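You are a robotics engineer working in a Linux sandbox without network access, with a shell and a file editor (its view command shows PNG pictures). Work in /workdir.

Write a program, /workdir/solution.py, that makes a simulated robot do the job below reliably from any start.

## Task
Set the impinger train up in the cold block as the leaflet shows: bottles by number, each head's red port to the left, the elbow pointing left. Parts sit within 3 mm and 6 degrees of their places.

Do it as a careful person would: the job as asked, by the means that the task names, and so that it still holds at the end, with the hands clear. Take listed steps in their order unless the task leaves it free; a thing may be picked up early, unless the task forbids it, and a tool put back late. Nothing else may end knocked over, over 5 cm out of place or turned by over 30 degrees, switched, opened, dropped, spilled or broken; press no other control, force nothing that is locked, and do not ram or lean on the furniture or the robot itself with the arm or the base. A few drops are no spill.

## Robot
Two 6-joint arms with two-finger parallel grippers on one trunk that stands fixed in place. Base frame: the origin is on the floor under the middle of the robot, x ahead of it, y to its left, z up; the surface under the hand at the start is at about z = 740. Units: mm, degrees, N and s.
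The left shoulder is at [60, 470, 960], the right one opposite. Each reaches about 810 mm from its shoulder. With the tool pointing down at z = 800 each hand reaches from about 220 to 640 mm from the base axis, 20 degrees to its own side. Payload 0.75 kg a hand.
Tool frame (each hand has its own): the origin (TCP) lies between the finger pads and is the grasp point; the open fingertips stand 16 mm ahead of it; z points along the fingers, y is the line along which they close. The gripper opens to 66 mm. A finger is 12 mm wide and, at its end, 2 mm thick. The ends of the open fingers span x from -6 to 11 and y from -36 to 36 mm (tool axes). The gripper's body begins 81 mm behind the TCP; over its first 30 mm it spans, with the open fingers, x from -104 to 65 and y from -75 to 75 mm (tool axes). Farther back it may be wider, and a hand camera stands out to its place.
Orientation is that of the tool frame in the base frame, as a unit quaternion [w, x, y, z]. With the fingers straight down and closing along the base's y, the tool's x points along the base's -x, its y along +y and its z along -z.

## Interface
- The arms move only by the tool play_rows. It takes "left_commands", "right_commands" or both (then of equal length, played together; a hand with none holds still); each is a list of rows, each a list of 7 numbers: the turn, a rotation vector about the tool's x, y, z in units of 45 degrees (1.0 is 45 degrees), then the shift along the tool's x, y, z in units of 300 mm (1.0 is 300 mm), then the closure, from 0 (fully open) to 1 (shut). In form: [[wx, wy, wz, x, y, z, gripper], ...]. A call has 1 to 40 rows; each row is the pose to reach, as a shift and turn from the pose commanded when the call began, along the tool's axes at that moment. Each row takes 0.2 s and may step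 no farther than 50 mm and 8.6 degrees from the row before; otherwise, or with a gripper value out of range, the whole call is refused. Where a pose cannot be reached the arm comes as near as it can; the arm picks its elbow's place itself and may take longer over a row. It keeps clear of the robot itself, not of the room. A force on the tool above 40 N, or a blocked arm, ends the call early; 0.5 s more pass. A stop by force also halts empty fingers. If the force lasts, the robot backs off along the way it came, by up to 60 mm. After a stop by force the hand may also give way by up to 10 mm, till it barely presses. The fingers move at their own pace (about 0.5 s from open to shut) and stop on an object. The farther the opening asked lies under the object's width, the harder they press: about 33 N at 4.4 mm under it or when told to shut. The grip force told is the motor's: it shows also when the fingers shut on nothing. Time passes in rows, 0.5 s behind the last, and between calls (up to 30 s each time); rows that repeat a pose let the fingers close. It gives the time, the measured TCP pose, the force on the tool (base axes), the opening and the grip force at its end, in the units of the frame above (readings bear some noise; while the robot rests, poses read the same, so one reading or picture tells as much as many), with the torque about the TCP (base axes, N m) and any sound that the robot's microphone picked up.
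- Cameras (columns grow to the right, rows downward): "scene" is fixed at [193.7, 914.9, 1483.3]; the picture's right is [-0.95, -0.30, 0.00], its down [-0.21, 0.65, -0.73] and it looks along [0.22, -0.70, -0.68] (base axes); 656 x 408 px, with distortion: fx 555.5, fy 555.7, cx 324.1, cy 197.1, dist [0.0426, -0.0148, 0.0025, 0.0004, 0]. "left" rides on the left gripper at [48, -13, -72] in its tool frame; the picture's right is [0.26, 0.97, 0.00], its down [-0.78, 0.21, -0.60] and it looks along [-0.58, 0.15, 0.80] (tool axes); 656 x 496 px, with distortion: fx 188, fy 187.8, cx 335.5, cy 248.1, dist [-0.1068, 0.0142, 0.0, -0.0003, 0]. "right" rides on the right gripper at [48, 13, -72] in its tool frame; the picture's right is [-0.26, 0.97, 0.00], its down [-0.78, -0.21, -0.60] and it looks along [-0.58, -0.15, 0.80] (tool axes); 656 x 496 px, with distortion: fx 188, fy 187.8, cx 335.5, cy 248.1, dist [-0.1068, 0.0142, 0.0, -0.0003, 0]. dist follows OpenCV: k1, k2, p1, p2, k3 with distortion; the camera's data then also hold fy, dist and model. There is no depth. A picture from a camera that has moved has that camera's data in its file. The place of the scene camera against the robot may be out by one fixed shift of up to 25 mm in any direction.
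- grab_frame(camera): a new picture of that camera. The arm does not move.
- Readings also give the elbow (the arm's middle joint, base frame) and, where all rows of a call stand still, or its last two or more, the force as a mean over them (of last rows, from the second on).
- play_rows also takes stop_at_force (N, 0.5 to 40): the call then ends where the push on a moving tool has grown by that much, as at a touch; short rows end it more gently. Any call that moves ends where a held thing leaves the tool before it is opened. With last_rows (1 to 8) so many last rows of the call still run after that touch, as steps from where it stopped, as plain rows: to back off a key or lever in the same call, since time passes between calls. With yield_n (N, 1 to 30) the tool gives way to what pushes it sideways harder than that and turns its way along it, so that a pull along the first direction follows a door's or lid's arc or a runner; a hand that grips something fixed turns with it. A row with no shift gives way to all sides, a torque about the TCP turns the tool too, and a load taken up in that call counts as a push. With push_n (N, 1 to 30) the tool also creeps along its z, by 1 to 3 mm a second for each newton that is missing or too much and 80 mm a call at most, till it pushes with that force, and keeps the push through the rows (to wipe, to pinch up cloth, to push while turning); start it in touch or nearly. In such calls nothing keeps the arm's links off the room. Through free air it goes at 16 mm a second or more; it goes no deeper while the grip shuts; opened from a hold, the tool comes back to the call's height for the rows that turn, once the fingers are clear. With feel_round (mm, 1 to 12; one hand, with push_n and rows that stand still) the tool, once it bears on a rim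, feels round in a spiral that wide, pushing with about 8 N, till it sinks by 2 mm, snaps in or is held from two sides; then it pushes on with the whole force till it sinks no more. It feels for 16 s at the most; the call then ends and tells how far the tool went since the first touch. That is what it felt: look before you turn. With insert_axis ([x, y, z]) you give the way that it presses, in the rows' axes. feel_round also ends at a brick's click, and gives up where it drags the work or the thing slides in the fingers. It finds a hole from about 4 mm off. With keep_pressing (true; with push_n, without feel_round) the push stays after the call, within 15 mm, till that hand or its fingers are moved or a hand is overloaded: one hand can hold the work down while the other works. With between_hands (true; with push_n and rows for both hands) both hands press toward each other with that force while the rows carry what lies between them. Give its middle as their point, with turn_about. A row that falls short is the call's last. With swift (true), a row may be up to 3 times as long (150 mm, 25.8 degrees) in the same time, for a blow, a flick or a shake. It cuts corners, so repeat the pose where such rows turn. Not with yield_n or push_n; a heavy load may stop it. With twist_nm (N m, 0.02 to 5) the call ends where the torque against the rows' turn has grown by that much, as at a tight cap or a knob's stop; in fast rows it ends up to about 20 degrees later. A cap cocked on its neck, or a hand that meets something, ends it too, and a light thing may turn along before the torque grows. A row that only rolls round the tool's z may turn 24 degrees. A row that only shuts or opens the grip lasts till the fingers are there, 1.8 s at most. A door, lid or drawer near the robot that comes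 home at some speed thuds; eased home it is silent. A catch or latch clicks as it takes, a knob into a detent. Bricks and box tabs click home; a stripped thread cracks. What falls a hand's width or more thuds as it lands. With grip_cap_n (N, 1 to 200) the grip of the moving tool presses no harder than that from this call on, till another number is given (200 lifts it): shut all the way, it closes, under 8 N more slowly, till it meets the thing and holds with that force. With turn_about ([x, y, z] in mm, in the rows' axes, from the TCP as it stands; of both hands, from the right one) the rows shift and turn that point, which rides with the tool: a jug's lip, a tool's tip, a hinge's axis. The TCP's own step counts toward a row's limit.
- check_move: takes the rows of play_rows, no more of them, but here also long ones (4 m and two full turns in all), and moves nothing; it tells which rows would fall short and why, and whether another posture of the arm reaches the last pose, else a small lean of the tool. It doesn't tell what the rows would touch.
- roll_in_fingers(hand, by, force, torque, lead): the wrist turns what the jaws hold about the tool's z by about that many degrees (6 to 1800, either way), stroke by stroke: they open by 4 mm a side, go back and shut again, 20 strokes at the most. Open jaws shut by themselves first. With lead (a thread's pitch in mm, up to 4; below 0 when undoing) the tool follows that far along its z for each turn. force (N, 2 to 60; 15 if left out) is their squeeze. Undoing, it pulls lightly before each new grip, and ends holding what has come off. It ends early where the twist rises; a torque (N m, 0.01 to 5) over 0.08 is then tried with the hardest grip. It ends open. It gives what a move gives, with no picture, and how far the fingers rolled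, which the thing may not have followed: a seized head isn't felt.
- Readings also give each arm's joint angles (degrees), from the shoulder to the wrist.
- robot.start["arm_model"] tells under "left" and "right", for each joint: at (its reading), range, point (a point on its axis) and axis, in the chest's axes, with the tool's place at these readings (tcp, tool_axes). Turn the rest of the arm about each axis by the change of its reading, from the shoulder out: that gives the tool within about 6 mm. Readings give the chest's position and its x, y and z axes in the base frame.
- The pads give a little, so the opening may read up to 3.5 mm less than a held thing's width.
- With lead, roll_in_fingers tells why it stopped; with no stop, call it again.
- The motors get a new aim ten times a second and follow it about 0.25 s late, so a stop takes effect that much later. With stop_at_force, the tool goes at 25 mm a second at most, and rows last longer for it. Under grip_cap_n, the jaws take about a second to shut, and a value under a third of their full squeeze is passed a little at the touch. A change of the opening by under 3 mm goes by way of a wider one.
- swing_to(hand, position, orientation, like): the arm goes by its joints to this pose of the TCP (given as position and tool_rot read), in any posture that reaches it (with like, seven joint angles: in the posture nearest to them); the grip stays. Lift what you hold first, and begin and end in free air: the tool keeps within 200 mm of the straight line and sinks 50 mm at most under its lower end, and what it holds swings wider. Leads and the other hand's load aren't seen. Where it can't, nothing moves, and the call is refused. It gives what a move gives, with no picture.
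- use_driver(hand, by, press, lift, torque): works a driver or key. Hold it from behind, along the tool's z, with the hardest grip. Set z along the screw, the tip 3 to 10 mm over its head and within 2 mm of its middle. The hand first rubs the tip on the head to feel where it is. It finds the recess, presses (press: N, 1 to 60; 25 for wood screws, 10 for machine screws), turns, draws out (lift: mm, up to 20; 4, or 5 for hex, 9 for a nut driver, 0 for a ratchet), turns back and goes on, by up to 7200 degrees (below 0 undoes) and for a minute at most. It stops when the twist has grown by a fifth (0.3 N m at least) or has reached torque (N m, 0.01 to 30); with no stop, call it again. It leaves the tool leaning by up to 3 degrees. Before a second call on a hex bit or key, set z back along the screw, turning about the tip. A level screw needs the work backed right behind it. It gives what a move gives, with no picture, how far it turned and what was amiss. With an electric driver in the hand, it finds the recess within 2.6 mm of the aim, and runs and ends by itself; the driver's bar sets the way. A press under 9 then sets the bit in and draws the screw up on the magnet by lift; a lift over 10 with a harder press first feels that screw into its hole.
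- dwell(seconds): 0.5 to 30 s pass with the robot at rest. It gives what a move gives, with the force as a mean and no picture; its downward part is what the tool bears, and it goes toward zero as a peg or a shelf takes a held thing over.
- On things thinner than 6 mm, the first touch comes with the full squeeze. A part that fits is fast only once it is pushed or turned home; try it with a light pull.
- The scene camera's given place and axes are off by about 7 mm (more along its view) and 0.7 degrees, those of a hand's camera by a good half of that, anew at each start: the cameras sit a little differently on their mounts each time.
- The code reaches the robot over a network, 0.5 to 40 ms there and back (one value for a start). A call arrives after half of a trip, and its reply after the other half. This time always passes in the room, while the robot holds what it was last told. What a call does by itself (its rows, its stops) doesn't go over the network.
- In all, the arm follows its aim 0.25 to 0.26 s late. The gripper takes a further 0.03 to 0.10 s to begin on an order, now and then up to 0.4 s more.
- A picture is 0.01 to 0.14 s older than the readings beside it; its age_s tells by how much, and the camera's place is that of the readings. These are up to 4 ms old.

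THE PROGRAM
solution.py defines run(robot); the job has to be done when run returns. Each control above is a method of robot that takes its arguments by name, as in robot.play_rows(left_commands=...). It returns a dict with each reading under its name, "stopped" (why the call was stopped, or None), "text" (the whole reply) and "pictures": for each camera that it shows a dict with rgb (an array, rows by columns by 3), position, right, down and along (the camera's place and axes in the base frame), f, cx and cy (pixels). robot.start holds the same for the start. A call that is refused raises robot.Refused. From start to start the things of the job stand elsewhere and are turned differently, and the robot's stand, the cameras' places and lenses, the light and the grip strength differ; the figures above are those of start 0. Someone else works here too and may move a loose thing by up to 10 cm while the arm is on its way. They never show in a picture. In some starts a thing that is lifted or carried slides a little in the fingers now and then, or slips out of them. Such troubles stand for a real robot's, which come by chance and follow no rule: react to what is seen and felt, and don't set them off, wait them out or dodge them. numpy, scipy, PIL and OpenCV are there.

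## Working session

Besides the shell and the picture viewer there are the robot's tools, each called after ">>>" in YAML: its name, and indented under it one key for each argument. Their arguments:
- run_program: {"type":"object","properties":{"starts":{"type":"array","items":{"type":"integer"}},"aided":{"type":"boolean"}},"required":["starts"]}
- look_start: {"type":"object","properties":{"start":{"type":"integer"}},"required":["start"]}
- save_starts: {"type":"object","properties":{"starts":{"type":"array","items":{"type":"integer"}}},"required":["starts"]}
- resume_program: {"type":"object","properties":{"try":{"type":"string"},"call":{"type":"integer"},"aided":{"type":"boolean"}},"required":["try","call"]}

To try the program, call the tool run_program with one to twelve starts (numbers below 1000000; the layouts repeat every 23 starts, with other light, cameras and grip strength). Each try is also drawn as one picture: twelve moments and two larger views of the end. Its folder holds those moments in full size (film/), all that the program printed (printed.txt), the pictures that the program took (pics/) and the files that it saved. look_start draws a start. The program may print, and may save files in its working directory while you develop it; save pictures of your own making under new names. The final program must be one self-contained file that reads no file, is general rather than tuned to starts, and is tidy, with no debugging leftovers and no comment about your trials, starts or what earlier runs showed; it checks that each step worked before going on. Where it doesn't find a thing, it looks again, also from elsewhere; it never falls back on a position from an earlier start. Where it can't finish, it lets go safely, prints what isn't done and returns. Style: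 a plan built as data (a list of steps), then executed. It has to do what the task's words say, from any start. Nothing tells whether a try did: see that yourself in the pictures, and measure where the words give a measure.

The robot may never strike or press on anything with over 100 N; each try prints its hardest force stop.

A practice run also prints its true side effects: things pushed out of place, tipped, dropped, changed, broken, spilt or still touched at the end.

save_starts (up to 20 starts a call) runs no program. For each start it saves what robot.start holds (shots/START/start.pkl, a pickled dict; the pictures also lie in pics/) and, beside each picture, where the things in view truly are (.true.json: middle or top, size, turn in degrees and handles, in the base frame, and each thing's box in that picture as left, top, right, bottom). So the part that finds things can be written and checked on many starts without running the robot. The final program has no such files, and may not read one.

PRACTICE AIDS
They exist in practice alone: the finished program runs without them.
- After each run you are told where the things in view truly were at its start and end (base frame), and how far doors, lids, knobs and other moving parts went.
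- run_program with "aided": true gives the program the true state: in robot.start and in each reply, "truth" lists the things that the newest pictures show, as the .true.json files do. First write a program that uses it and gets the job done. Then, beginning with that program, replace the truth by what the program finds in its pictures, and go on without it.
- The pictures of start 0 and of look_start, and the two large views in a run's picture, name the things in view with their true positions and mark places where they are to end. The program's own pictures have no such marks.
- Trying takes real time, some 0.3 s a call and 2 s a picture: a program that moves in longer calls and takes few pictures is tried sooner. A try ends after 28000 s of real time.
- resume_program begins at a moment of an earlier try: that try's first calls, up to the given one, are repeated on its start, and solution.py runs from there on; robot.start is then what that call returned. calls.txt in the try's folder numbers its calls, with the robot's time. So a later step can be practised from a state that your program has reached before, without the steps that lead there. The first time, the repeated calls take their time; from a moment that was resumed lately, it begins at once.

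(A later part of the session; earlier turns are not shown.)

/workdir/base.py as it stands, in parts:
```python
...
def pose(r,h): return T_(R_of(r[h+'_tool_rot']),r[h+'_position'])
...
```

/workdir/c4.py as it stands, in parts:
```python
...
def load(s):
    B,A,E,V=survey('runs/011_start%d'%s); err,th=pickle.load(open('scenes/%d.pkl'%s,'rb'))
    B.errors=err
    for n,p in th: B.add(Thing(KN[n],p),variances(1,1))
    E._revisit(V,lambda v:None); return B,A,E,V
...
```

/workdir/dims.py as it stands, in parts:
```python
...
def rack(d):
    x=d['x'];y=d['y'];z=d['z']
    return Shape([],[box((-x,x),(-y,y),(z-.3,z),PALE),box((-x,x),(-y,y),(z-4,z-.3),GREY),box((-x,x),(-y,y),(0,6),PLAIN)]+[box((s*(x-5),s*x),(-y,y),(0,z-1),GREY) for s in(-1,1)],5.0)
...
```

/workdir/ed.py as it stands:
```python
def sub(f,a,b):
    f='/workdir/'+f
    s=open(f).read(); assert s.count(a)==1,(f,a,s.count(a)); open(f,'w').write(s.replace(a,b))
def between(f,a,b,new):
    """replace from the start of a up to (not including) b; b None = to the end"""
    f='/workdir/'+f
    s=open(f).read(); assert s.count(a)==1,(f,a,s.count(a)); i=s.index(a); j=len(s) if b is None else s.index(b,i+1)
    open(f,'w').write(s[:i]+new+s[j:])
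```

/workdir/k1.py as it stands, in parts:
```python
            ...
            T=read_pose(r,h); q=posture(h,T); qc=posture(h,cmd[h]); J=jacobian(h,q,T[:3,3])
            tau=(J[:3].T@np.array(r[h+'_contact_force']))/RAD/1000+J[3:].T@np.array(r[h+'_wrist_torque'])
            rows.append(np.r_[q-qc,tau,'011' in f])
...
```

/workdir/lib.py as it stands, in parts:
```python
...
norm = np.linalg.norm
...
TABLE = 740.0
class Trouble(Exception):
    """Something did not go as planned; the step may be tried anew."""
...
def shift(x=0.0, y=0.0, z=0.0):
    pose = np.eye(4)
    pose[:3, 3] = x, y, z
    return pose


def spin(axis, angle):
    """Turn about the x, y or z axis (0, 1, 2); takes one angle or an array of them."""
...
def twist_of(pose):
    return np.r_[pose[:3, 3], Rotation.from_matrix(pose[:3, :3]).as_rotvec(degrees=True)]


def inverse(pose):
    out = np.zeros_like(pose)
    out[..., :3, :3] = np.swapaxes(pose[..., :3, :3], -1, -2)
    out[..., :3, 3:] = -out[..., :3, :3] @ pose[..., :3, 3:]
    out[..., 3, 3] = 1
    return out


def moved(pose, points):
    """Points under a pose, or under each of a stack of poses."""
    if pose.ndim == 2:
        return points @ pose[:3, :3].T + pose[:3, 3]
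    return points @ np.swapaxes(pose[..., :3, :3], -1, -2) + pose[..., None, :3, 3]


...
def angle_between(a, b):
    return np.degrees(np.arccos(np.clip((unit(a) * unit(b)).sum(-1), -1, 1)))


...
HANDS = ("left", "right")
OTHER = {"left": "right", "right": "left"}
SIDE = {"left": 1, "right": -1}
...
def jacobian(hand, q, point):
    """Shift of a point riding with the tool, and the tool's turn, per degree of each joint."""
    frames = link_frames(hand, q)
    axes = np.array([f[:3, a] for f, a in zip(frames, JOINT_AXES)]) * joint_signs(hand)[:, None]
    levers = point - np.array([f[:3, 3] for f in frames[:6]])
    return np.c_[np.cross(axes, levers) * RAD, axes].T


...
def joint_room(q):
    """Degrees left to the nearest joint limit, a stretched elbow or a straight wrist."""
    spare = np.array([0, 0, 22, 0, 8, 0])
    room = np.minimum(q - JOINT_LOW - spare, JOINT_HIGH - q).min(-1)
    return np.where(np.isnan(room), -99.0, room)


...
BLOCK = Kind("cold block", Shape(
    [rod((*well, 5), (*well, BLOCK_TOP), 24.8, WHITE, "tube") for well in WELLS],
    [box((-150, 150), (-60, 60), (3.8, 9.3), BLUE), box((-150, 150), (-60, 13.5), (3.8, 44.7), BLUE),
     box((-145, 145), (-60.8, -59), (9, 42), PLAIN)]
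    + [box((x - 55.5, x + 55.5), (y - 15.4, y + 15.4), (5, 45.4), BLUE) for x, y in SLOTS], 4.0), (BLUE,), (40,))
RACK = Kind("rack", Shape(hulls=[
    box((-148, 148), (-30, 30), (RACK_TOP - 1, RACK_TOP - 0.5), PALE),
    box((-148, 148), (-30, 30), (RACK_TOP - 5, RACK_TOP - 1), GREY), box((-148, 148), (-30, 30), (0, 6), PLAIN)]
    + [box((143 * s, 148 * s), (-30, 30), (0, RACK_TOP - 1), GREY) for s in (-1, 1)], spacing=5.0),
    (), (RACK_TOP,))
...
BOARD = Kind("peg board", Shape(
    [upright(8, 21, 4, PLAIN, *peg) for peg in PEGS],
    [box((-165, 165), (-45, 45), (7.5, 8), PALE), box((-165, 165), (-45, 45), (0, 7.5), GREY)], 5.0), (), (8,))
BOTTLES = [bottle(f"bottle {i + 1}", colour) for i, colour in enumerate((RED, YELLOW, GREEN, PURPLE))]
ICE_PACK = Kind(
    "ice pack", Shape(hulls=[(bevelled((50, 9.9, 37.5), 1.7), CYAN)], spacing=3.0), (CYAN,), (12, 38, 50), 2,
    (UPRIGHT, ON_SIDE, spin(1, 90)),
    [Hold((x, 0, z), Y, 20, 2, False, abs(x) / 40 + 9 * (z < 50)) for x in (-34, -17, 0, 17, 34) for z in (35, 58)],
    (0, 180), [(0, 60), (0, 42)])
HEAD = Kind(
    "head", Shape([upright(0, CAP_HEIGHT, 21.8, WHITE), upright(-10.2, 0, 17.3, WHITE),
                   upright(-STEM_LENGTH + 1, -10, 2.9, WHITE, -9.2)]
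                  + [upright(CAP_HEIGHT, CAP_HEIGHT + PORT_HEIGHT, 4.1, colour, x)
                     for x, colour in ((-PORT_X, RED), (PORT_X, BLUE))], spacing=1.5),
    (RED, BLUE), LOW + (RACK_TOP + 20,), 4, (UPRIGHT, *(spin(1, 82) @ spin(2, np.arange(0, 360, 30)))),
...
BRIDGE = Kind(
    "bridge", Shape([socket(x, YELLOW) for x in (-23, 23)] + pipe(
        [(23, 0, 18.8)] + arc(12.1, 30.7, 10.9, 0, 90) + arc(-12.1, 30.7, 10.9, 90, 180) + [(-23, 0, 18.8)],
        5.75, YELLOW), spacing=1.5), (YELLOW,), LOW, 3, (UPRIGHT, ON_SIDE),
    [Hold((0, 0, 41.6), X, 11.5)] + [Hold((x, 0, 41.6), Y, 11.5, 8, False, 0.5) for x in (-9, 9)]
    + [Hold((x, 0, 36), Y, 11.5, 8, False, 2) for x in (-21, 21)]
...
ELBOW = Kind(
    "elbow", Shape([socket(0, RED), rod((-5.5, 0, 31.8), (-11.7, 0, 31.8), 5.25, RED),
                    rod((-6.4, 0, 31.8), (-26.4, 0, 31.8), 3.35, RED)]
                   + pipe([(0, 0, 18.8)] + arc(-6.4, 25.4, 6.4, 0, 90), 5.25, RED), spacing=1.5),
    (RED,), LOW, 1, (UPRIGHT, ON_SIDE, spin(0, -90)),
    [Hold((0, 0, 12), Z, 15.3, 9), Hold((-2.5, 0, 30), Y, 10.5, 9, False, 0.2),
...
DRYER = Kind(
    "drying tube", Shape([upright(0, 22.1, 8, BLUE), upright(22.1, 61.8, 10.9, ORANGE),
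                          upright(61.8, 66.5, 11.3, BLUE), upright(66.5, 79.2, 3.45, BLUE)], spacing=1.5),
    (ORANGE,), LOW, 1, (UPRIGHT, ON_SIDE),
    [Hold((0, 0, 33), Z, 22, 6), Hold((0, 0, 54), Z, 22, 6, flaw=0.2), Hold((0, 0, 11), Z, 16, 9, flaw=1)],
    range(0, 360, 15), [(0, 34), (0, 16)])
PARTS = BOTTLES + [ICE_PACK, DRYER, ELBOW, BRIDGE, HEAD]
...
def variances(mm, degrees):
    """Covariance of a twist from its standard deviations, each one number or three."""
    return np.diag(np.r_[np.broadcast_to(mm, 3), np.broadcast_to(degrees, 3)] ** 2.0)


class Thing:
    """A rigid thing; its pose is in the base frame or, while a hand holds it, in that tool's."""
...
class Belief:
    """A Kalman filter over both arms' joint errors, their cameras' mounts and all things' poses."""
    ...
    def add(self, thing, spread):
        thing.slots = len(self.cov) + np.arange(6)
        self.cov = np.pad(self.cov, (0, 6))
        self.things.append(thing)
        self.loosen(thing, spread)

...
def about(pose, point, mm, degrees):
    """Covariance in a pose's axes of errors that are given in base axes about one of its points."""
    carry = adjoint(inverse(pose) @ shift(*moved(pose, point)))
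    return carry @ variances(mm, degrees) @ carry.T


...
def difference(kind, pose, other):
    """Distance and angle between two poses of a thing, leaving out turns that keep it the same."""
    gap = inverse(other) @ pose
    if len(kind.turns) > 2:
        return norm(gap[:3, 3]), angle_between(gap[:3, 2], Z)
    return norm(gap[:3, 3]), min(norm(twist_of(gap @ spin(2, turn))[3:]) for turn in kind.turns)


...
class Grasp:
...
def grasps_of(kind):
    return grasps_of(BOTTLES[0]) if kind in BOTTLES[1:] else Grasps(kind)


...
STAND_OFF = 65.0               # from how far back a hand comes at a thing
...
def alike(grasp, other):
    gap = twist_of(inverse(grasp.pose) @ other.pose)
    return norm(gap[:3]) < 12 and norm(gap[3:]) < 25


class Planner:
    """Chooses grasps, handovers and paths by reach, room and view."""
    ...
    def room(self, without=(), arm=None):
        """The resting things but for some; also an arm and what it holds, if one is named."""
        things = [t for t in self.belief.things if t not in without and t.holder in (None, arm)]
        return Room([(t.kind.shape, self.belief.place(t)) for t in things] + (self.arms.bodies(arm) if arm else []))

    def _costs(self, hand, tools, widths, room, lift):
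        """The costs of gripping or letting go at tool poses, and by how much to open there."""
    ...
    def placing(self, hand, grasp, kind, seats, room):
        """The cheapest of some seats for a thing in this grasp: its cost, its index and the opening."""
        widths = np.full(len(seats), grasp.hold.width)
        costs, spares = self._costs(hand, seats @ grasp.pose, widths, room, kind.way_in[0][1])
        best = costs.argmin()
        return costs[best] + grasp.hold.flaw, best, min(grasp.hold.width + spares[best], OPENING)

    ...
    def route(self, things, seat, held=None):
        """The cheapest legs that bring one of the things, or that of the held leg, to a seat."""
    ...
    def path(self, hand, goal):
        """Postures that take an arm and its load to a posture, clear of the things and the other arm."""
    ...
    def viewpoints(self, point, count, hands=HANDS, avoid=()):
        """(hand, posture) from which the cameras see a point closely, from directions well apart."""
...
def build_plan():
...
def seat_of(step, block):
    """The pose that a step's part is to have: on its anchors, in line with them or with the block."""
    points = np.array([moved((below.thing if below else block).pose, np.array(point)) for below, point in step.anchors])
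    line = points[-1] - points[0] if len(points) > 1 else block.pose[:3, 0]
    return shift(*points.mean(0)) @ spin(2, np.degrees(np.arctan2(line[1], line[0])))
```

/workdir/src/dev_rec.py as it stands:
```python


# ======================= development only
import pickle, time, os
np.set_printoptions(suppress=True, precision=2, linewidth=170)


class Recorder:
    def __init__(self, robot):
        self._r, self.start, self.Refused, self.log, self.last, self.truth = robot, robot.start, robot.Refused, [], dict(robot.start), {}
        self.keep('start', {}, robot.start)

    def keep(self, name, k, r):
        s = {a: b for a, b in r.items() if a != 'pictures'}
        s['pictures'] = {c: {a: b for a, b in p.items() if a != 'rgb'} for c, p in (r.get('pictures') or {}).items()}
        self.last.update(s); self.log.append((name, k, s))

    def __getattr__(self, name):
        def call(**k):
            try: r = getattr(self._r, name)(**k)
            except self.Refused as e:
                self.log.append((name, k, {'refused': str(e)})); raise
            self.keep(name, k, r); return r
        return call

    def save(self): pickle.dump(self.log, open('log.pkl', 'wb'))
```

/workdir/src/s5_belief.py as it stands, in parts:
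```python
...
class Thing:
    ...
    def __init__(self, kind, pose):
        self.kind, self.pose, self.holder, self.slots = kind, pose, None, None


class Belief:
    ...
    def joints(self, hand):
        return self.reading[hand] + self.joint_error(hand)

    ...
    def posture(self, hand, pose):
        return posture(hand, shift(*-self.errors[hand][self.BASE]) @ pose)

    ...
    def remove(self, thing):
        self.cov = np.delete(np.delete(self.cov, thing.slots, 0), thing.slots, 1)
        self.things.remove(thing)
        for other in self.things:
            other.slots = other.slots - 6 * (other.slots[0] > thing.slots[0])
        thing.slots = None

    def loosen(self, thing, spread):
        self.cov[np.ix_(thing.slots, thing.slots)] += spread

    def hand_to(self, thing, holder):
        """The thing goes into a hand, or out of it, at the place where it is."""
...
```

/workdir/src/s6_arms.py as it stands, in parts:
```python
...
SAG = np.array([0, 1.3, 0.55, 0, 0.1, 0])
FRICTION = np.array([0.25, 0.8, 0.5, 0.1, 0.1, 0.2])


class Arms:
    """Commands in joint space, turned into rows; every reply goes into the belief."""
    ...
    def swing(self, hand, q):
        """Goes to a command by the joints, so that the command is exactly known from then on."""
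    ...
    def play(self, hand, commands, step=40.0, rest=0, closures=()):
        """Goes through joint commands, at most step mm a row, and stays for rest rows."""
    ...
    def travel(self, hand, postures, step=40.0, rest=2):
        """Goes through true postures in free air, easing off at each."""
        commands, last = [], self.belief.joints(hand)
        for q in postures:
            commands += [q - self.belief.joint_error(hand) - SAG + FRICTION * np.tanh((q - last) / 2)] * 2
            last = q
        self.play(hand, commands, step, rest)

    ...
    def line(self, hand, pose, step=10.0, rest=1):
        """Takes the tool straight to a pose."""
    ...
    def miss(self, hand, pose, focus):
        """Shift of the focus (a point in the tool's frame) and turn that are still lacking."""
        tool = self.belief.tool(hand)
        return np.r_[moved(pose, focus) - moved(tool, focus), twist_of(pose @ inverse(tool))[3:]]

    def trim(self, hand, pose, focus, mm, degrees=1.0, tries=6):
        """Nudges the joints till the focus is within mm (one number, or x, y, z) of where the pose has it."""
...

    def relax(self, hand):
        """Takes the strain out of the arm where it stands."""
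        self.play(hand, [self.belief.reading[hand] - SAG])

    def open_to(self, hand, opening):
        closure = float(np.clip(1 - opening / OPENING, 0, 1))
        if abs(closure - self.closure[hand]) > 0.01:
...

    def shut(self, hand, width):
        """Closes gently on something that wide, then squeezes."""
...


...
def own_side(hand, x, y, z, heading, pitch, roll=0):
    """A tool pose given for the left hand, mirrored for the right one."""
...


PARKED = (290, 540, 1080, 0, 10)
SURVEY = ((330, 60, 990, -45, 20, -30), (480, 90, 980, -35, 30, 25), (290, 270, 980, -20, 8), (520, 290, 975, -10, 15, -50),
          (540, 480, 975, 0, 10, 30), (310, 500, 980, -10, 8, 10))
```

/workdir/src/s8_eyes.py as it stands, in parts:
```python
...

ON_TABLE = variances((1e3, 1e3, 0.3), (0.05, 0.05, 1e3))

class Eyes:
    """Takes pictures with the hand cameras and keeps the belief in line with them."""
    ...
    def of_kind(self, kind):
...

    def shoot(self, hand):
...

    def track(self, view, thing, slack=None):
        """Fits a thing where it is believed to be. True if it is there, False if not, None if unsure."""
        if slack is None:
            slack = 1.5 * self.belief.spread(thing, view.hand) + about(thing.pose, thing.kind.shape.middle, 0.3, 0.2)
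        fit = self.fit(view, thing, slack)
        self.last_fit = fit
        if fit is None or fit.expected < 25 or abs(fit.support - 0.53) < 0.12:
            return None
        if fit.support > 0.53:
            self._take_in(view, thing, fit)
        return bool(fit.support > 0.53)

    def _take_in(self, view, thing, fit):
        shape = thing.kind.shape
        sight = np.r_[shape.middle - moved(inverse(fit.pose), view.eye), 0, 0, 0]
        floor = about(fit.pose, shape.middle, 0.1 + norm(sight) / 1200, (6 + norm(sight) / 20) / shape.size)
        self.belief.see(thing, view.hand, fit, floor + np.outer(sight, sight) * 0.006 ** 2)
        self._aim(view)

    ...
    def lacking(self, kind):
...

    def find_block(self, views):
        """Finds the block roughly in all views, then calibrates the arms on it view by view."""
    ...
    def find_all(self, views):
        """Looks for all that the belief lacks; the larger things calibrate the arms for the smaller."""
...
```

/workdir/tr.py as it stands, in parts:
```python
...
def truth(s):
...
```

```bash
cd /workdir && export OMP_NUM_THREADS=1 && cat > p2.py <<'E'
from c4 import *
class FA: width={'left':66,'right':66}
for s in map(int,sys.argv[1:]):
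    B=Belief(); P=Planner(FA,B); t=[t for t in tr.truth(s) if t['name']=='cold block'][0]
    block=Thing(BLOCK,shift(*t['centre'][:2],TABLE)@spin(2,t['yaw'])); B.add(block,variances(1,1)); plan=build_plan(); out=[]
    for st in plan:
        seat=seat_of(st,block); g=grasps_of(st.kind); room=P.room()
        c={h:(P._costs(h,seat@g.poses,g.widths,room,st.kind.way_in[0][1])[0]+g.flaws).min() for h in HANDS}
        h=min(c,key=c.get); out.append('%s%.1f'%(h[0].upper(),c[h]))
        st.thing=Thing(st.kind,seat); B.add(st.thing,variances(1,1))
    print('%2d'%s,np.array(t['centre'][:2]).astype(int),'%4d'%t['yaw'],' '.join(out),flush=True)
E
python p2.py $(seq 0 11) > /tmp/a.txt 2>&1 & python p2.py $(seq 12 22) > /tmp/b.txt 2>&1; wait; cat /tmp/a.txt /tmp/b.txt; grep -n "reach" -r runs/00[4-9]*/printed.txt runs/010*/printed.txt | head; python - <<'E'
import pickle
s=pickle.load(open('/workdir/shots/0/start.pkl','rb'))
print([(j['range'],j['at']) for j in s['arm_model']['left']['joints']] if 'joints' in s['arm_model']['left'] else s['arm_model']['left'])
E
```

```text
 0 [512 228]  -99 L0.5 L0.5 L0.1 L0.2 L0.2 L0.2 L0.4 L0.4 L0.4 L0.4 L0.1 L0.1 L0.1 L0.4 L0.2
 1 [505 165]  -90 L0.5 L1.0 L0.1 L0.2 L0.2 L0.2 L0.4 L0.4 L0.4 L0.4 L0.1 L0.1 L0.1 L0.4 L0.3
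 2 [455 115]  -90 L0.5 L0.7 L0.1 L0.2 L0.2 R0.2 L0.4 L0.4 L0.4 L0.4 L0.1 L0.1 L0.1 L0.4 R0.2
 3 [533 145]   92 L0.6 L0.5 L0.2 L0.2 L0.1 L0.2 L0.5 L0.5 L0.4 L0.4 L0.2 L0.2 L0.1 R3.2 L0.2
 4 [505  65]  -90 L0.6 R1.7 L0.1 L0.2 L0.2 R0.2 L0.4 L0.4 L0.5 R0.5 L0.1 L0.1 R0.2 L0.4 R0.2
 5 [495 120]  -33 L0.5 L0.9 L0.1 L0.2 L0.2 L0.8 L0.4 L0.4 L0.4 L0.8 L0.1 L0.1 L0.2 L0.4 L0.7
 6 [514  92]   37 L0.5 L0.6 L0.1 L0.3 L0.3 L0.4 L0.4 L0.5 L0.5 L0.5 L0.2 L0.2 L0.2 R0.4 L0.5
 7 [478 155]  -85 L0.5 L0.6 L0.1 L0.2 L0.2 L0.2 L0.4 L0.4 L0.4 L0.4 L0.1 L0.1 L0.1 L0.4 L0.2
 8 [504  12]  -82 L0.7 R1.9 L0.1 L0.2 R0.2 R0.2 L0.4 L0.4 R0.5 R0.4 L0.1 L0.2 R0.2 L0.4 R0.2
 9 [566 -54]  -82 L2.6 Linf L0.2 R0.3 R0.2 R0.2 L0.5 R0.5 R0.5 R0.4 L0.2 R0.2 R0.2 L0.6 R0.3
10 [433  92]  -97 L0.5 R0.7 L0.1 L0.2 L0.2 R0.2 L0.4 L0.4 L0.4 R0.4 L0.1 L0.1 L0.1 L0.4 R0.2
11 [502 -39]  -86 L0.9 R0.7 L0.1 R0.2 R0.2 R0.2 L0.4 R0.5 R0.4 R0.4 L0.2 R0.2 R0.1 L0.4 R0.2
12 [479  95]    5 L0.5 L0.6 L0.1 L0.2 L0.2 L0.7 L0.4 L0.4 L0.4 L0.5 L0.1 L0.1 L0.2 L0.4 L0.5
13 [539 131]  102 L0.7 L0.5 L0.7 L0.3 L0.1 L0.2 L0.7 L0.5 L0.4 L0.4 L0.2 L0.2 L0.1 R3.4 L0.2
14 [505 -35]  -90 L1.1 R0.7 L0.1 R0.2 R0.2 R0.2 L0.4 R0.5 R0.4 R0.4 L0.2 R0.2 R0.1 L0.4 R0.2
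15 [514  58]  -98 L0.9 R1.0 L0.1 L0.2 L0.2 R0.2 L0.4 L0.4 L0.5 R0.4 L0.1 L0.2 R0.2 L0.4 R0.2
16 [465 104]  -90 L0.5 L1.3 L0.1 L0.2 L0.2 R0.2 L0.4 L0.4 L0.4 R0.5 L0.1 L0.1 L0.1 L0.4 R0.2
17 [ 458 -113]  173 R0.5 R0.5 R0.2 R0.2 R0.1 R0.2 R0.5 R0.4 R0.4 R0.4 R0.2 R0.1 R0.1 R1.3 R0.2
18 [486  14]  -90 L0.7 R0.7 L0.1 L0.2 R0.2 R0.2 L0.4 L0.4 R0.5 R0.4 L0.1 L0.2 R0.1 L0.4 R0.2
19 [505 -35]  -90 L1.1 R0.7 L0.1 R0.2 R0.2 R0.2 L0.4 R0.5 R0.4 R0.4 L0.2 R0.2 R0.1 L0.4 R0.2
20 [505  15]  -90 L0.7 R0.9 L0.1 L0.2 R0.2 R0.2 L0.4 L0.4 R0.5 R0.4 L0.1 L0.2 R0.1 L0.4 R0.2
21 [442 105]  179 L0.6 L0.5 L0.1 L0.2 L0.1 L0.2 L0.4 L0.4 L0.4 L0.4 L0.1 L0.1 L0.1 L0.7 L0.2
22 [489 -35]  -90 L0.9 R0.6 L0.1 R0.2 R0.2 R0.2 L0.4 R0.5 R0.4 R0.4 L0.2 R0.2 R0.1 L0.4 R0.2
runs/004_start0/printed.txt:41:left hand would fall short: row 2 (row 2: joint 2 at its end (1 is at the shoulder); short by 439.0 mm and 0.0 degrees; no clear posture reaches the last pose from here)
{'at': [34.77, 5.82, 0.0, 80.12, -0.04, 95.28, 34.65], 'range': [[-175.0, 175.0], [-104.0, 70.0], [0.0, 0.0], [2.0, 178.0], [-175.0, 175.0], [-105.0, 126.0], [-175.0, 175.0]], 'point': [[60.0, 470.0, -48.0], [60.0, 470.0, 0.0], [60.0, 470.0, 0.0], [133.7, 418.9, 292.4], [297.5, 305.1, 306.6], [379.5, 248.2, 313.7], [377.7, 249.5, 208.9]], 'axis': [[0.0, 0.0, -1.0], [0.5703, 0.8214, 0.0], [0.0, 0.0, 0.0], [0.5703, 0.8214, 0.0], [-0.8194, 0.5689, -0.0708], [0.5703, 0.8215, 0.0007], [0.0171, -0.0128, 0.9998]], 'slides': [False, False, False, False, False, False, False], 'tcp': [376.1, 250.8, 114.0], 'tool_axes': [[-0.9999, 0.0012, 0.0164], [0.0014, 0.9999, 0.0128], [-0.0163, 0.0128, -0.9998]]}
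```

```bash
cd /workdir && export OMP_NUM_THREADS=1 && python - <<'E'
from ed import *
between('src/s8_eyes.py','    def track(','    def _take_in(','''    def track(self, view, thing, astray=None):
        """Fits a thing where it is believed to be or, failing that, up to astray (mm, degrees) from there.

        True if it is there, False if not, None if the view doesn't tell.
        """
        middle = thing.kind.shape.middle
        spread = 1.5 * self.belief.spread(thing, view.hand) + about(thing.pose, middle, 0.3, 0.2)
        fit = self.fit(view, thing, spread)
        if astray and fit and fit.support < 0.88:
            wide = about(thing.pose, middle, *astray)
            other = self.fit(view, thing, spread + wide)
            if other and other.support > max(0.7, fit.support + 0.1) and other.count > fit.count:
                self.belief.loosen(thing, wide)
                fit = other
        self.last_fit = fit
        if fit is None or fit.expected < 25 or abs(fit.support - 0.53) < 0.12:
            return None
        if fit.support > 0.53:
            self._take_in(view, thing, fit)
        thing.doubts = 0 if fit.support > 0.53 else thing.doubts + 1
        return thing.doubts == 0

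    def look(self, hand, watched=()):
        """Takes a picture and tracks all that it shows, the watched things with more care. Returns the verdicts."""
        view, verdicts = self.shoot(hand), {}
        for thing in sorted(self.belief.things, key=lambda t: (t.holder != hand, -t.kind.shape.size)):
            self.belief.loosen(thing, SLIDING if thing.holder else NUDGING)
            verdicts[thing] = self.track(view, thing, (5, 10) if thing.holder or thing in watched else None)
        return verdicts

''')
sub('src/s8_eyes.py','ON_TABLE = variances((1e3, 1e3, 0.3), (0.05, 0.05, 1e3))','SLIDING, NUDGING = variances(0.25, 0.5), variances(0.04, 0.02)     # how far things may go between two looks')
sub('src/s5_belief.py','self.kind, self.pose, self.holder, self.slots = kind, pose, None, None','self.kind, self.pose, self.holder, self.slots = kind, pose, None, None\n        self.doubts = 0            # pictures in a row that failed to show it')
sub('src/s6_arms.py','''    def relax(self, hand):''','''    def press(self, hand, force, offsets):
        """Pushes down with a force from where the tool stands, while it goes through sideways offsets."""
        q, tool = self.belief.joints(hand), self.belief.tool(hand)
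        slope = jacobian(hand, q, tool[:3, 3])
        torques = -force * slope[2]
        push = torques / STIFFNESS + FRICTION * np.tanh(torques / STIFFNESS / 0.2)
        sways = np.linalg.solve(slope, np.pad(np.array(offsets, float), ((0, 0), (0, 4))).T).T
        self.play(hand, self.belief.reading[hand] - SAG + push + sways, step=12, rest=1)

    def relax(self, hand):''')
sub('src/s6_arms.py','''FRICTION = np.array([0.25, 0.8, 0.5, 0.1, 0.1, 0.2])
''','''FRICTION = np.array([0.25, 0.8, 0.5, 0.1, 0.1, 0.2])
STIFFNESS = np.array([14, 34, 30, 3.5, 8, 3.0])        # N mm per square degree
''')
E
cat > src/s93_job.py <<'E'


# ---------------------------------------------------------------- doing it

class Job:
    """Carries out the steps of a plan, and looks after each one."""
    ATTEMPTS = 7

    def __init__(self, robot, plan):
        self.plan, self.belief = plan, Belief()
        self.arms = Arms(robot, self.belief)
        self.eyes, self.planner = Eyes(self.arms, self.belief), Planner(self.arms, self.belief)
        self.block, self.held, self.lost_at = None, None, []

    # ---- getting about

    def go(self, hand, goal, alone=True):
        """Takes an arm to a posture; unless they are to meet, the other arm makes way first."""
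        if joint_room(goal) < -4:
            raise Trouble(f"the {hand} arm can't reach there")
        if alone:
            self.park(OTHER[hand])
        self.arms.travel(hand, self.planner.path(hand, goal))

    def park(self, hand):
        parked = own_side(hand, *PARKED)
        if norm(self.belief.tool(hand)[:3, 3] - parked[:3, 3]) > 60:
            self.go(hand, self.belief.posture(hand, parked), alone=False)

    def back_off(self, hand, distance=STAND_OFF):
        self.arms.line(hand, self.belief.tool(hand) @ shift(z=-distance), step=15)

    # ---- finding things

    def survey(self):
        """Finds the block and whatever else shows from above."""
        for hand in sorted(HANDS, key=lambda h: -SIDE[h] * self.belief.tool(h)[1, 3]):
            self.arms.swing(hand, posture(hand, own_side(hand, *PARKED)))
        for sideways in (0, 50, -50):
            views = []
            for hand in HANDS:
                for x, y, *rest in SURVEY:
                    self.arms.travel(hand, [self.belief.posture(hand, own_side(hand, x, y + sideways, *rest))])
                    views.append(self.eyes.shoot(hand))
                self.park(hand)
            self.block = self.block or self.eyes.find_block(views)
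            if self.block:
                self.eyes.find_all(views)
                if self.eyes.of_kind(RACK):
                    return
        if not self.block:
            raise Trouble("the cold block is nowhere to be seen")

    def close_ups(self, point, count):
        views = []
        for hand, goal in self.planner.viewpoints(point, count, [h for h in HANDS if not self.held or h != self.held.hand]):
            try:
                self.go(hand, goal)
                views.append(self.eyes.shoot(hand))
            except Trouble as trouble:
                print(f"left out a view: {trouble}")
        return views

    def search(self, kinds, most=30):
        """Looks closely for things of these kinds: where they were lost, by the rack, then all over the table."""
        spots = self.lost_at + [seed for merit, kind, seed in sorted(self.eyes.suspects, key=lambda s: -s[0])
                                if merit > 0.5 and kind in kinds][:3]
        spots += [moved(rack.pose, np.array([x, y, 20.0])) for rack in self.eyes.of_kind(RACK)
                  for x in (120, -100, 10) for y in (70 * np.sign(rack.pose[1, 1]),)]
        grid = [np.array([x, y, TABLE + 20]) for x in (340, 500, 660) for y in range(-480, 600, 160)]
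        spots += sorted(grid, key=lambda p: norm(p - spots[0]) if spots else 0)
        for spot in spots[:most]:
            if not any(self.eyes.lacking(kind) for kind in kinds):
                break
            views = self.close_ups(spot, 3)
            if views:
                self.eyes.find_all(views, PARTS)
        self.lost_at = []

    def lose(self, thing):
        place = self.belief.place(thing)
        self.lost_at.insert(0, np.r_[moved(place, thing.kind.shape.middle)[:2], TABLE + 25])
        self.belief.remove(thing)
        for step in self.plan:
            step.thing = None if step.thing is thing else step.thing

    # ---- handling

    def gripping(self, leg):
        return -6 < self.arms.width[leg.hand] - leg.grasp.hold.width < 3

    def take(self, leg, alone=True):
        """Comes at a thing along the fingers, looking twice on the way, and grips it."""
        hand, thing, grasp = leg.hand, leg.thing, leg.grasp
        planned = self.belief.place(thing)

        def tool(back):
            return self.belief.place(thing) @ grasp.pose @ shift(z=-back)

        self.go(hand, self.belief.posture(hand, tool(STAND_OFF)), alone)
        self.arms.open_to(hand, grasp.opening)
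        for back in (25, 0):
            seen = self.eyes.look(hand, [thing])[thing]
            distance, angle = difference(thing.kind, self.belief.place(thing), planned)
            if seen is False or distance > 12 or angle > 15:
                self.back_off(hand, 40 - 1.6 * back)
                if seen is False and not thing.holder:
                    self.lose(thing)
                raise Trouble(f"the {thing.kind.name} is not where it was")
            self.arms.line(hand, tool(back))
            self.arms.trim(hand, tool(back), np.zeros(3), 1.0, 2.0, 4)
        self.arms.shut(hand, grasp.hold.width)
        if not self.gripping(leg):
            self.arms.open_to(hand, grasp.opening)
            self.back_off(hand)
            self.belief.loosen(thing, about(thing.pose, thing.kind.shape.middle, 4, 8))
            raise Trouble(f"the fingers missed the {thing.kind.name}")

    def hold(self, leg):
        """Notes that a thing now goes with a hand."""
        thing = leg.thing
        self.belief.hand_to(thing, leg.hand)
        thing.pose = shift(y=-moved(thing.pose, np.array(leg.grasp.hold.point))[1]) @ thing.pose
        self.belief.loosen(thing, about(thing.pose, np.array(leg.grasp.hold.point), 1, 3))
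        self.held = leg

    def check_hold(self, watched=()):
        """Looks at the held thing, and at what else is watched, and notes how it sits in the fingers."""
        leg = self.held
        verdicts = self.eyes.look(leg.hand, watched)
        if self.arms.width[leg.hand] < 2.5:
            raise Trouble(f"the {leg.thing.kind.name} has slipped out")
        leg.grasp = Grasp(inverse(leg.thing.pose), leg.grasp.hold)
        return verdicts

    def pick_up(self, leg):
        self.take(leg)
        self.hold(leg)
        start = self.belief.tool(leg.hand)
        for way in leg.way_out:
            self.arms.line(leg.hand, shift(*way) @ start, step=12)
        self.check_hold()

    def hand_over(self, leg):
        giver = self.held
        self.go(giver.hand, self.belief.posture(giver.hand, leg.offer))
        before = giver.grasp
        self.check_hold()
        if not alike(before, giver.grasp):
            raise Trouble(f"the {leg.thing.kind.name} has slid in the fingers")
        self.take(leg, alone=False)
        self.hold(leg)
        self.arms.open_to(giver.hand, giver.grasp.opening)
        self.back_off(giver.hand)
        self.check_hold()

    def set_in(self, step):
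        """Takes the held part down its way in, presses it home and lets go."""
        hand, thing, kind = self.held.hand, self.held.thing, step.kind
        below = [(anchor.thing if anchor else self.block) for anchor, _ in step.anchors]
        _, best, opening = self.planner.placing(hand, self.held.grasp, kind, seat_of(step, self.block) @ spin(2, kind.turns),
                                                self.planner.room())

        def tool(x, z):
            return seat_of(step, self.block) @ shift(x, 0, z) @ spin(2, kind.turns[best]) @ inverse(thing.pose)

        self.go(hand, self.belief.posture(hand, tool(*kind.way_in[0])))
        for station in kind.way_in:
            if station is not kind.way_in[0]:
                self.arms.line(hand, tool(*station))
                self.arms.trim(hand, tool(*station), thing.pose[:3, 3], 1.0, 1.5, 3)
            verdicts = self.check_hold(below)
            if any(verdicts[base] is False for base in below):
                raise Trouble(f"the place for the {kind.name} is not where it was")
        self.arms.trim(hand, tool(*kind.way_in[-1]), thing.pose[:3, 3], (0.35, 0.35, 1.5), 0.8, 7)
        self.push_home(hand, thing, tool(0, 0))
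        self.arms.relax(hand)
        self.arms.open_to(hand, opening)
        self.let_go()
        step.thing = thing
        self.back_off(hand)
        self.eyes.look(hand, [thing])

    def push_home(self, hand, thing, home):
        self.arms.line(hand, home, step=5)
        for force, radius in ((5, 0), (8, 0.7), (12, 1.5)):
            turn = np.radians(np.arange(0, 361, 60))
            self.arms.press(hand, force, np.vstack([radius * np.c_[np.cos(turn), np.sin(turn)], (0, 0)]) if radius else [(0, 0)] * 2)
            if self.arms.miss(hand, home, thing.pose[:3, 3])[2] > -0.8:
                break

    def let_go(self):
        thing, self.held = self.held.thing, None
        self.belief.hand_to(thing, None)
        self.belief.loosen(thing, about(thing.pose, thing.kind.shape.middle, 1.5, 2.5))

    # ---- steps

    def in_place(self, step):
        if step.thing is None or step.thing.doubts:
            return False
        distance, angle = difference(step.kind, step.thing.pose, seat_of(step, self.block))
        return distance < 2.2 and angle < 4

    def attempt(self, step):
        """Brings a part to its place, planning anew each time that it has changed hands."""
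        if self.eyes.lacking(step.kind) and not self.held:
            self.search([step.kind])
        for _ in range(6):
            things = [self.held.thing] if self.held else [step.thing] if step.thing else [
                t for t in self.eyes.of_kind(step.kind) if all(t is not other.thing for other in self.plan)]
            if not things:
                raise Trouble(f"no {step.kind.name} is to be seen")
            legs = self.planner.route(things, seat_of(step, self.block), self.held)
            if not self.held:
                step.thing = None
                self.pick_up(legs[0])
            elif len(legs) > 1:
                self.hand_over(legs[1])
            else:
                return self.set_in(step)
        raise Trouble(f"the {step.kind.name} found no good grasp")

    def recover(self):
        """Gets the arms and the belief into a state from which to plan again."""
        if self.held and self.arms.width[self.held.hand] < 2.5:
            thing, self.held = self.held.thing, None
            self.lose(thing)

    def do(self, step):
        for _ in range(self.ATTEMPTS):
            try:
                self.attempt(step)
                if self.in_place(step):
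                    return
                print(f"{step.title}: it doesn't sit right")
            except Trouble as trouble:
                print(f"{step.title}: {trouble}")
                self.recover()
        raise Trouble(f"gave up on: {step.title}")

    def run(self):
        self.survey()
        self.search(PARTS, 6)
        for step in self.plan:
            self.do(step)
        for hand in HANDS:
            self.park(hand)
E
python - <<'E'
import sys; sys.path.insert(0,'/workdir')
from ed import *
between('src/s8_eyes.py','    def find_all(','            if kinds:','''    def find_all(self, views, wanted=(RACK, BOARD, *PARTS)):
        """Looks for all that the belief lacks; the larger things calibrate the arms for the smaller."""
        self.suspects = []
        for group in ([RACK, BOARD, ICE_PACK] + BOTTLES, [DRYER, ELBOW, BRIDGE], [HEAD]):
            kinds, things, rest = [kind for kind in group if kind in wanted and self.lacking(kind)], [], []
''')
E
cat > src/dev_job.py <<'E'


class Spy:
    """wraps methods to keep a diary"""
    def __init__(self, robot, job):
        self.robot, self.job, self.looks, self.f = robot, job, [], open('diary.txt', 'w', buffering=1)
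        B, A, E, P = job.belief, job.arms, job.eyes, job.planner
        for obj, names in ((job, 'do survey search pick_up hand_over set_in push_home lose recover put_down inspect nudge'), (A, 'trim press shut line swing'), (P, 'route path'), (E, 'look track shoot find_all')):
            for n in names.split():
                if hasattr(obj, n): setattr(obj, n, self.wrap(n, getattr(obj, n)))
    def say(self, *a): print('%6.1f #%d' % (self.robot.last['t'], len(self.robot.log) - 1), *a, file=self.f)
    def wrap(self, name, fn):
        pre, post = getattr(self, 'pre_' + name, None), getattr(self, 'post_' + name, None)
        def call(*a, **k):
            if pre: pre(*a, **k)
            try: r = fn(*a, **k)
            except Trouble as e:
                if name in ('route', 'path', 'line', 'press', 'trim', 'shut', 'pick_up', 'hand_over', 'set_in'): self.say('TROUBLE in', name, e)
                raise
            if post: post(r, *a, **k)
            return r
        return call
    def pre_do(self, step): self.say('=====', step.title, 'cpu %.0f' % time.process_time())
    def pre_search(self, kinds, *a): self.say('search', [k.name for k in kinds if self.job.eyes.lacking(k)])
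    def post_find_all(self, r, *a): self.say('lacking', [k.name for k in PARTS + [RACK, BOARD] if self.job.eyes.lacking(k)])
    def pre_lose(self, t): self.say('LOSE', t.kind.name)
    def pre_swing(self, h, q): self.say('swing', h)
    def post_route(self, legs, *a):
        d = lambda l: '%s h%d o%.0f' % (l.hand, [h.point == l.grasp.hold.point for h in l.thing.kind.holds].index(True), l.grasp.opening)
        P = self.job.belief.place(legs[0].thing)
        self.say('route %.1f' % self.job.planner.cost, ' > '.join(map(d, legs)), P[:3, 3].round(), 'tilt %.0f pitch %.0f' % (angle_between(P[:3, 2], Z), angle_between((P @ legs[0].grasp.pose)[:3, 2], -Z)), '' if legs[0].way_out is None else legs[0].way_out.round().tolist())
    def pre_trim(self, hand, pose, focus, *a): self.n0, self.m0 = len(self.robot.log), self.job.arms.miss(hand, pose, focus)
    def post_trim(self, r, hand, pose, focus, *a):
        m = self.job.arms.miss(hand, pose, focus); self.say('  trim', len(self.robot.log) - self.n0, self.m0[:3].round(1), '->', m[:3].round(1), '%.1f deg' % norm(m[3:]))
    def post_shut(self, r, hand, w): self.say('  shut', w, self.job.arms.width[hand])
    def pre_push_home(self, hand, thing, home, *a): self.home = hand, home, thing.pose[:3, 3]; self.say('  push_home pitch %.0f q' % angle_between(home[:3, 2], -Z), self.job.belief.joints(hand).round())
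    def post_push_home(self, *a): self.home = None
    def contact(self, what):
        if getattr(self, 'home', None): self.say('   ', what, self.job.arms.miss(*self.home).round(1), 'F', self.robot.last[self.home[0] + '_contact_force'], self.robot.last.get('sound') or '')
    def post_line(self, *a, **k): self.contact('line')
    def post_press(self, r, hand, force, *a): self.contact('press %g' % force)
    def post_shoot(self, view, hand):
        self.view, self.fits = view, []
    def pre_track(self, view, thing, *a): self.before = inverse(view.pose) @ self.job.belief.place(thing)
    def post_track(self, r, view, thing, *a):
        f = self.job.eyes.last_fit
        if f is not None and view is self.view:
            a, b = self.before, inverse(view.pose) @ self.job.belief.place(thing); m = thing.kind.shape.middle
            self.fits.append((thing, r, f.support, f.expected, norm(moved(a, m) - moved(b, m)), difference(thing.kind, a, b)[1]))
    def post_look(self, r, hand, watched=()):
        B = self.job.belief
        self.say('  look', ' '.join('%s%s:%s%.2f/%d(%.1f,%.1f)' % ('*' * bool(t.holder), t.kind.name[:3] + t.kind.name[-1], {True: '', False: 'NO', None: '?'}[v], s, n, d, a) for t, v, s, n, d, a in self.fits if t.holder or t in watched or t.kind is BLOCK or v is False))
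        self.looks.append((len(self.robot.log) - 1, hand, self.view.pose, self.view.grey, [(t.kind.name, B.place(t)) for t in B.things], B.tool(hand)))
    def post_set_in(self, r, step):
        if step.thing:
            g = twist_of(inverse(seat_of(step, self.job.block)) @ step.thing.pose)
            self.say('  SEAT', g[:3].round(1), '%.1f deg' % difference(step.kind, step.thing.pose, seat_of(step, self.job.block))[1])
    def save(self): pickle.dump(self.looks, open('looks.pkl', 'wb'))


def run(robot):
    robot = Recorder(robot)
    job = Job(robot, build_plan()); spy = Spy(robot, job)
    job.ATTEMPTS = 3
    try: job.run()
    except Trouble as e: print('END', e)
    finally: robot.save(); spy.save(); print('t', robot.last['t'], 'cpu %.0f' % time.process_time())
E
python build.py src/dev_rec.py src/dev_job.py && python -c "import solution"
```

```text
(no output)
```

>>> run_program:
  starts: [0,7]
  aided: true

```text
start 0: the program ran to its end; ended at 308 s after 211 calls; force stops 0; side effects: none; picture: runs/012_start0/film.png
truly, at the start (base frame, mm): cold block middle [512.0, 228.0, 763.0], turned -99.0 degrees; red impinger bottle middle [336.0, 455.0, 790.0], turned -123.0 degrees; yellow impinger bottle middle [466.0, 435.0, 790.0], turned -124.0 degrees; green impinger bottle middle [338.0, 361.0, 790.0], turned -171.0 degrees; purple impinger bottle middle [505.0, 575.0, 790.0], turned -113.0 degrees; impinger head middle [357.0, 22.0, 756.0], turned -106.0 degrees; impinger head middle [420.0, -29.0, 804.0], turned -87.0 degrees; impinger head middle [494.0, -25.0, 804.0], turned -87.0 degrees; impinger head middle [609.0, 82.0, 756.0], turned -77.0 degrees; bridge tube middle [369.0, -253.0, 765.0], turned 153.0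 degrees; bridge tube middle [531.0, -173.0, 773.0], turned -90.0 degrees; bridge tube middle [634.0, -307.0, 765.0], turned 158.0 degrees; inlet elbow middle [300.0, -191.0, 759.0], turned 34.0 degrees; drying tube middle [528.0, -273.0, 780.0], turned 135.0 degrees; ice pack middle [354.0, 227.0, 777.0], turned 127.0 degrees; ice pack middle [556.0, 477.0, 777.0], turned -142.0 degrees
truly, at the end (base frame, mm): cold block middle [512.0, 228.0, 763.0], turned -99.0 degrees; red impinger bottle middle [527.0, 322.0, 825.0], turned -159.0 degrees; yellow impinger bottle middle [466.0, 435.0, 790.0], turned -124.0 degrees; green impinger bottle middle [338.0, 361.0, 790.0], turned -171.0 degrees; purple impinger bottle middle [505.0, 575.0, 790.0], turned -113.0 degrees; impinger head middle [357.0, 22.0, 756.0], turned -106.0 degrees; impinger head middle [420.0, -29.0, 804.0], turned -87.0 degrees; impinger head middle [494.0, -25.0, 804.0], turned -87.0 degrees; bridge tube middle [369.0, -253.0, 765.0], turned 153.0 degrees; bridge tube middle [531.0, -173.0, 773.0], turned -90.0 degrees; bridge tube middle [634.0, -307.0, 765.0], turned 158.0 degrees; inlet elbow middle [300.0, -191.0, 759.0], turned 34.0 degrees; drying tube middle [528.0, -273.0, 780.0], turned 135.0 degrees; ice pack middle [557.0, 292.0, 788.0], turned -99.0 degrees; ice pack middle [535.0, 154.0, 787.0], turned 82.0 degrees; leaflet middle [824.0, 184.0, 873.0], turned -94.0 degrees
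ice pack into slot 2: it doesn't sit right
bottle 1 into well 1: the left arm stopped: stopped in row 6 (left hand): the held thing left the tool; the commanded pose is now the measured one
bottle 1 into well 1: it doesn't sit right
bottle 1 into well 1: it doesn't sit right
END gave up on: bottle 1 into well 1
t 307.9 cpu 35

start 7: the program ran to its end; ended at 507 s after 371 calls; force stops 0; side effects: none; picture: runs/012_start7/film.png
truly, at the start (base frame, mm): cold block middle [478.0, 155.0, 763.0], turned -85.0 degrees; red impinger bottle middle [285.0, 488.0, 790.0], turned 122.0 degrees; yellow impinger bottle middle [353.0, 366.0, 790.0], turned -159.0 degrees; green impinger bottle middle [280.0, 370.0, 790.0], turned -168.0 degrees; purple impinger bottle middle [510.0, 544.0, 790.0], turned 99.0 degrees; impinger head middle [364.0, -12.0, 758.0], turned 180.0 degrees; impinger head middle [389.0, -69.0, 804.0], turned -92.0 degrees; impinger head middle [463.0, -72.0, 804.0], turned -92.0 degrees; impinger head middle [537.0, -74.0, 804.0], turned -92.0 degrees; bridge tube middle [495.0, -304.0, 765.0], turned -163.0 degrees; bridge tube middle [482.0, -242.0, 765.0], turned 144.0 degrees; bridge tube middle [284.0, 49.0, 765.0], turned 51.0 degrees; inlet elbow middle [275.0, -277.0, 747.0], turned 87.0 degrees; drying tube middle [391.0, -181.0, 788.0], turned 3.0 degrees; ice pack middle [329.0, 227.0, 777.0], turned 100.0 degrees; ice pack middle [555.0, 430.0, 777.0], turned -95.0 degrees
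truly, at the end (base frame, mm): cold block middle [479.0, 155.0, 763.0], turned -85.0 degrees; red impinger bottle middle [447.0, 258.0, 800.0], turned 162.0 degrees; yellow impinger bottle middle [454.0, 188.0, 800.0], turned 45.0 degrees; green impinger bottle middle [460.0, 118.0, 800.0], turned 8.0 degrees; purple impinger bottle middle [465.0, 49.0, 800.0], turned 107.0 degrees; impinger head middle [364.0, -12.0, 758.0], turned 180.0 degrees; impinger head middle [389.0, -69.0, 804.0], turned -92.0 degrees; impinger head middle [463.0, -72.0, 804.0], turned -92.0 degrees; impinger head middle [537.0, -74.0, 804.0], turned -92.0 degrees; bridge tube middle [495.0, -304.0, 765.0], turned -163.0 degrees; bridge tube middle [482.0, -242.0, 765.0], turned 144.0 degrees; bridge tube middle [284.0, 49.0, 765.0], turned 51.0 degrees; inlet elbow middle [275.0, -277.0, 747.0], turned 87.0 degrees; drying tube middle [391.0, -181.0, 788.0], turned 3.0 degrees; ice pack middle [507.0, 228.0, 787.0], turned 95.0 degrees; ice pack middle [519.0, 88.0, 787.0], turned 95.0 degrees
ice pack into slot 2: it doesn't sit right
ice pack into slot 2: it doesn't sit right
bottle 4 into well 4: it doesn't sit right
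bottle 4 into well 4: it doesn't sit right
bottle 4 into well 4: it doesn't sit right
END gave up on: bottle 4 into well 4
t 507.0 cpu 53
```

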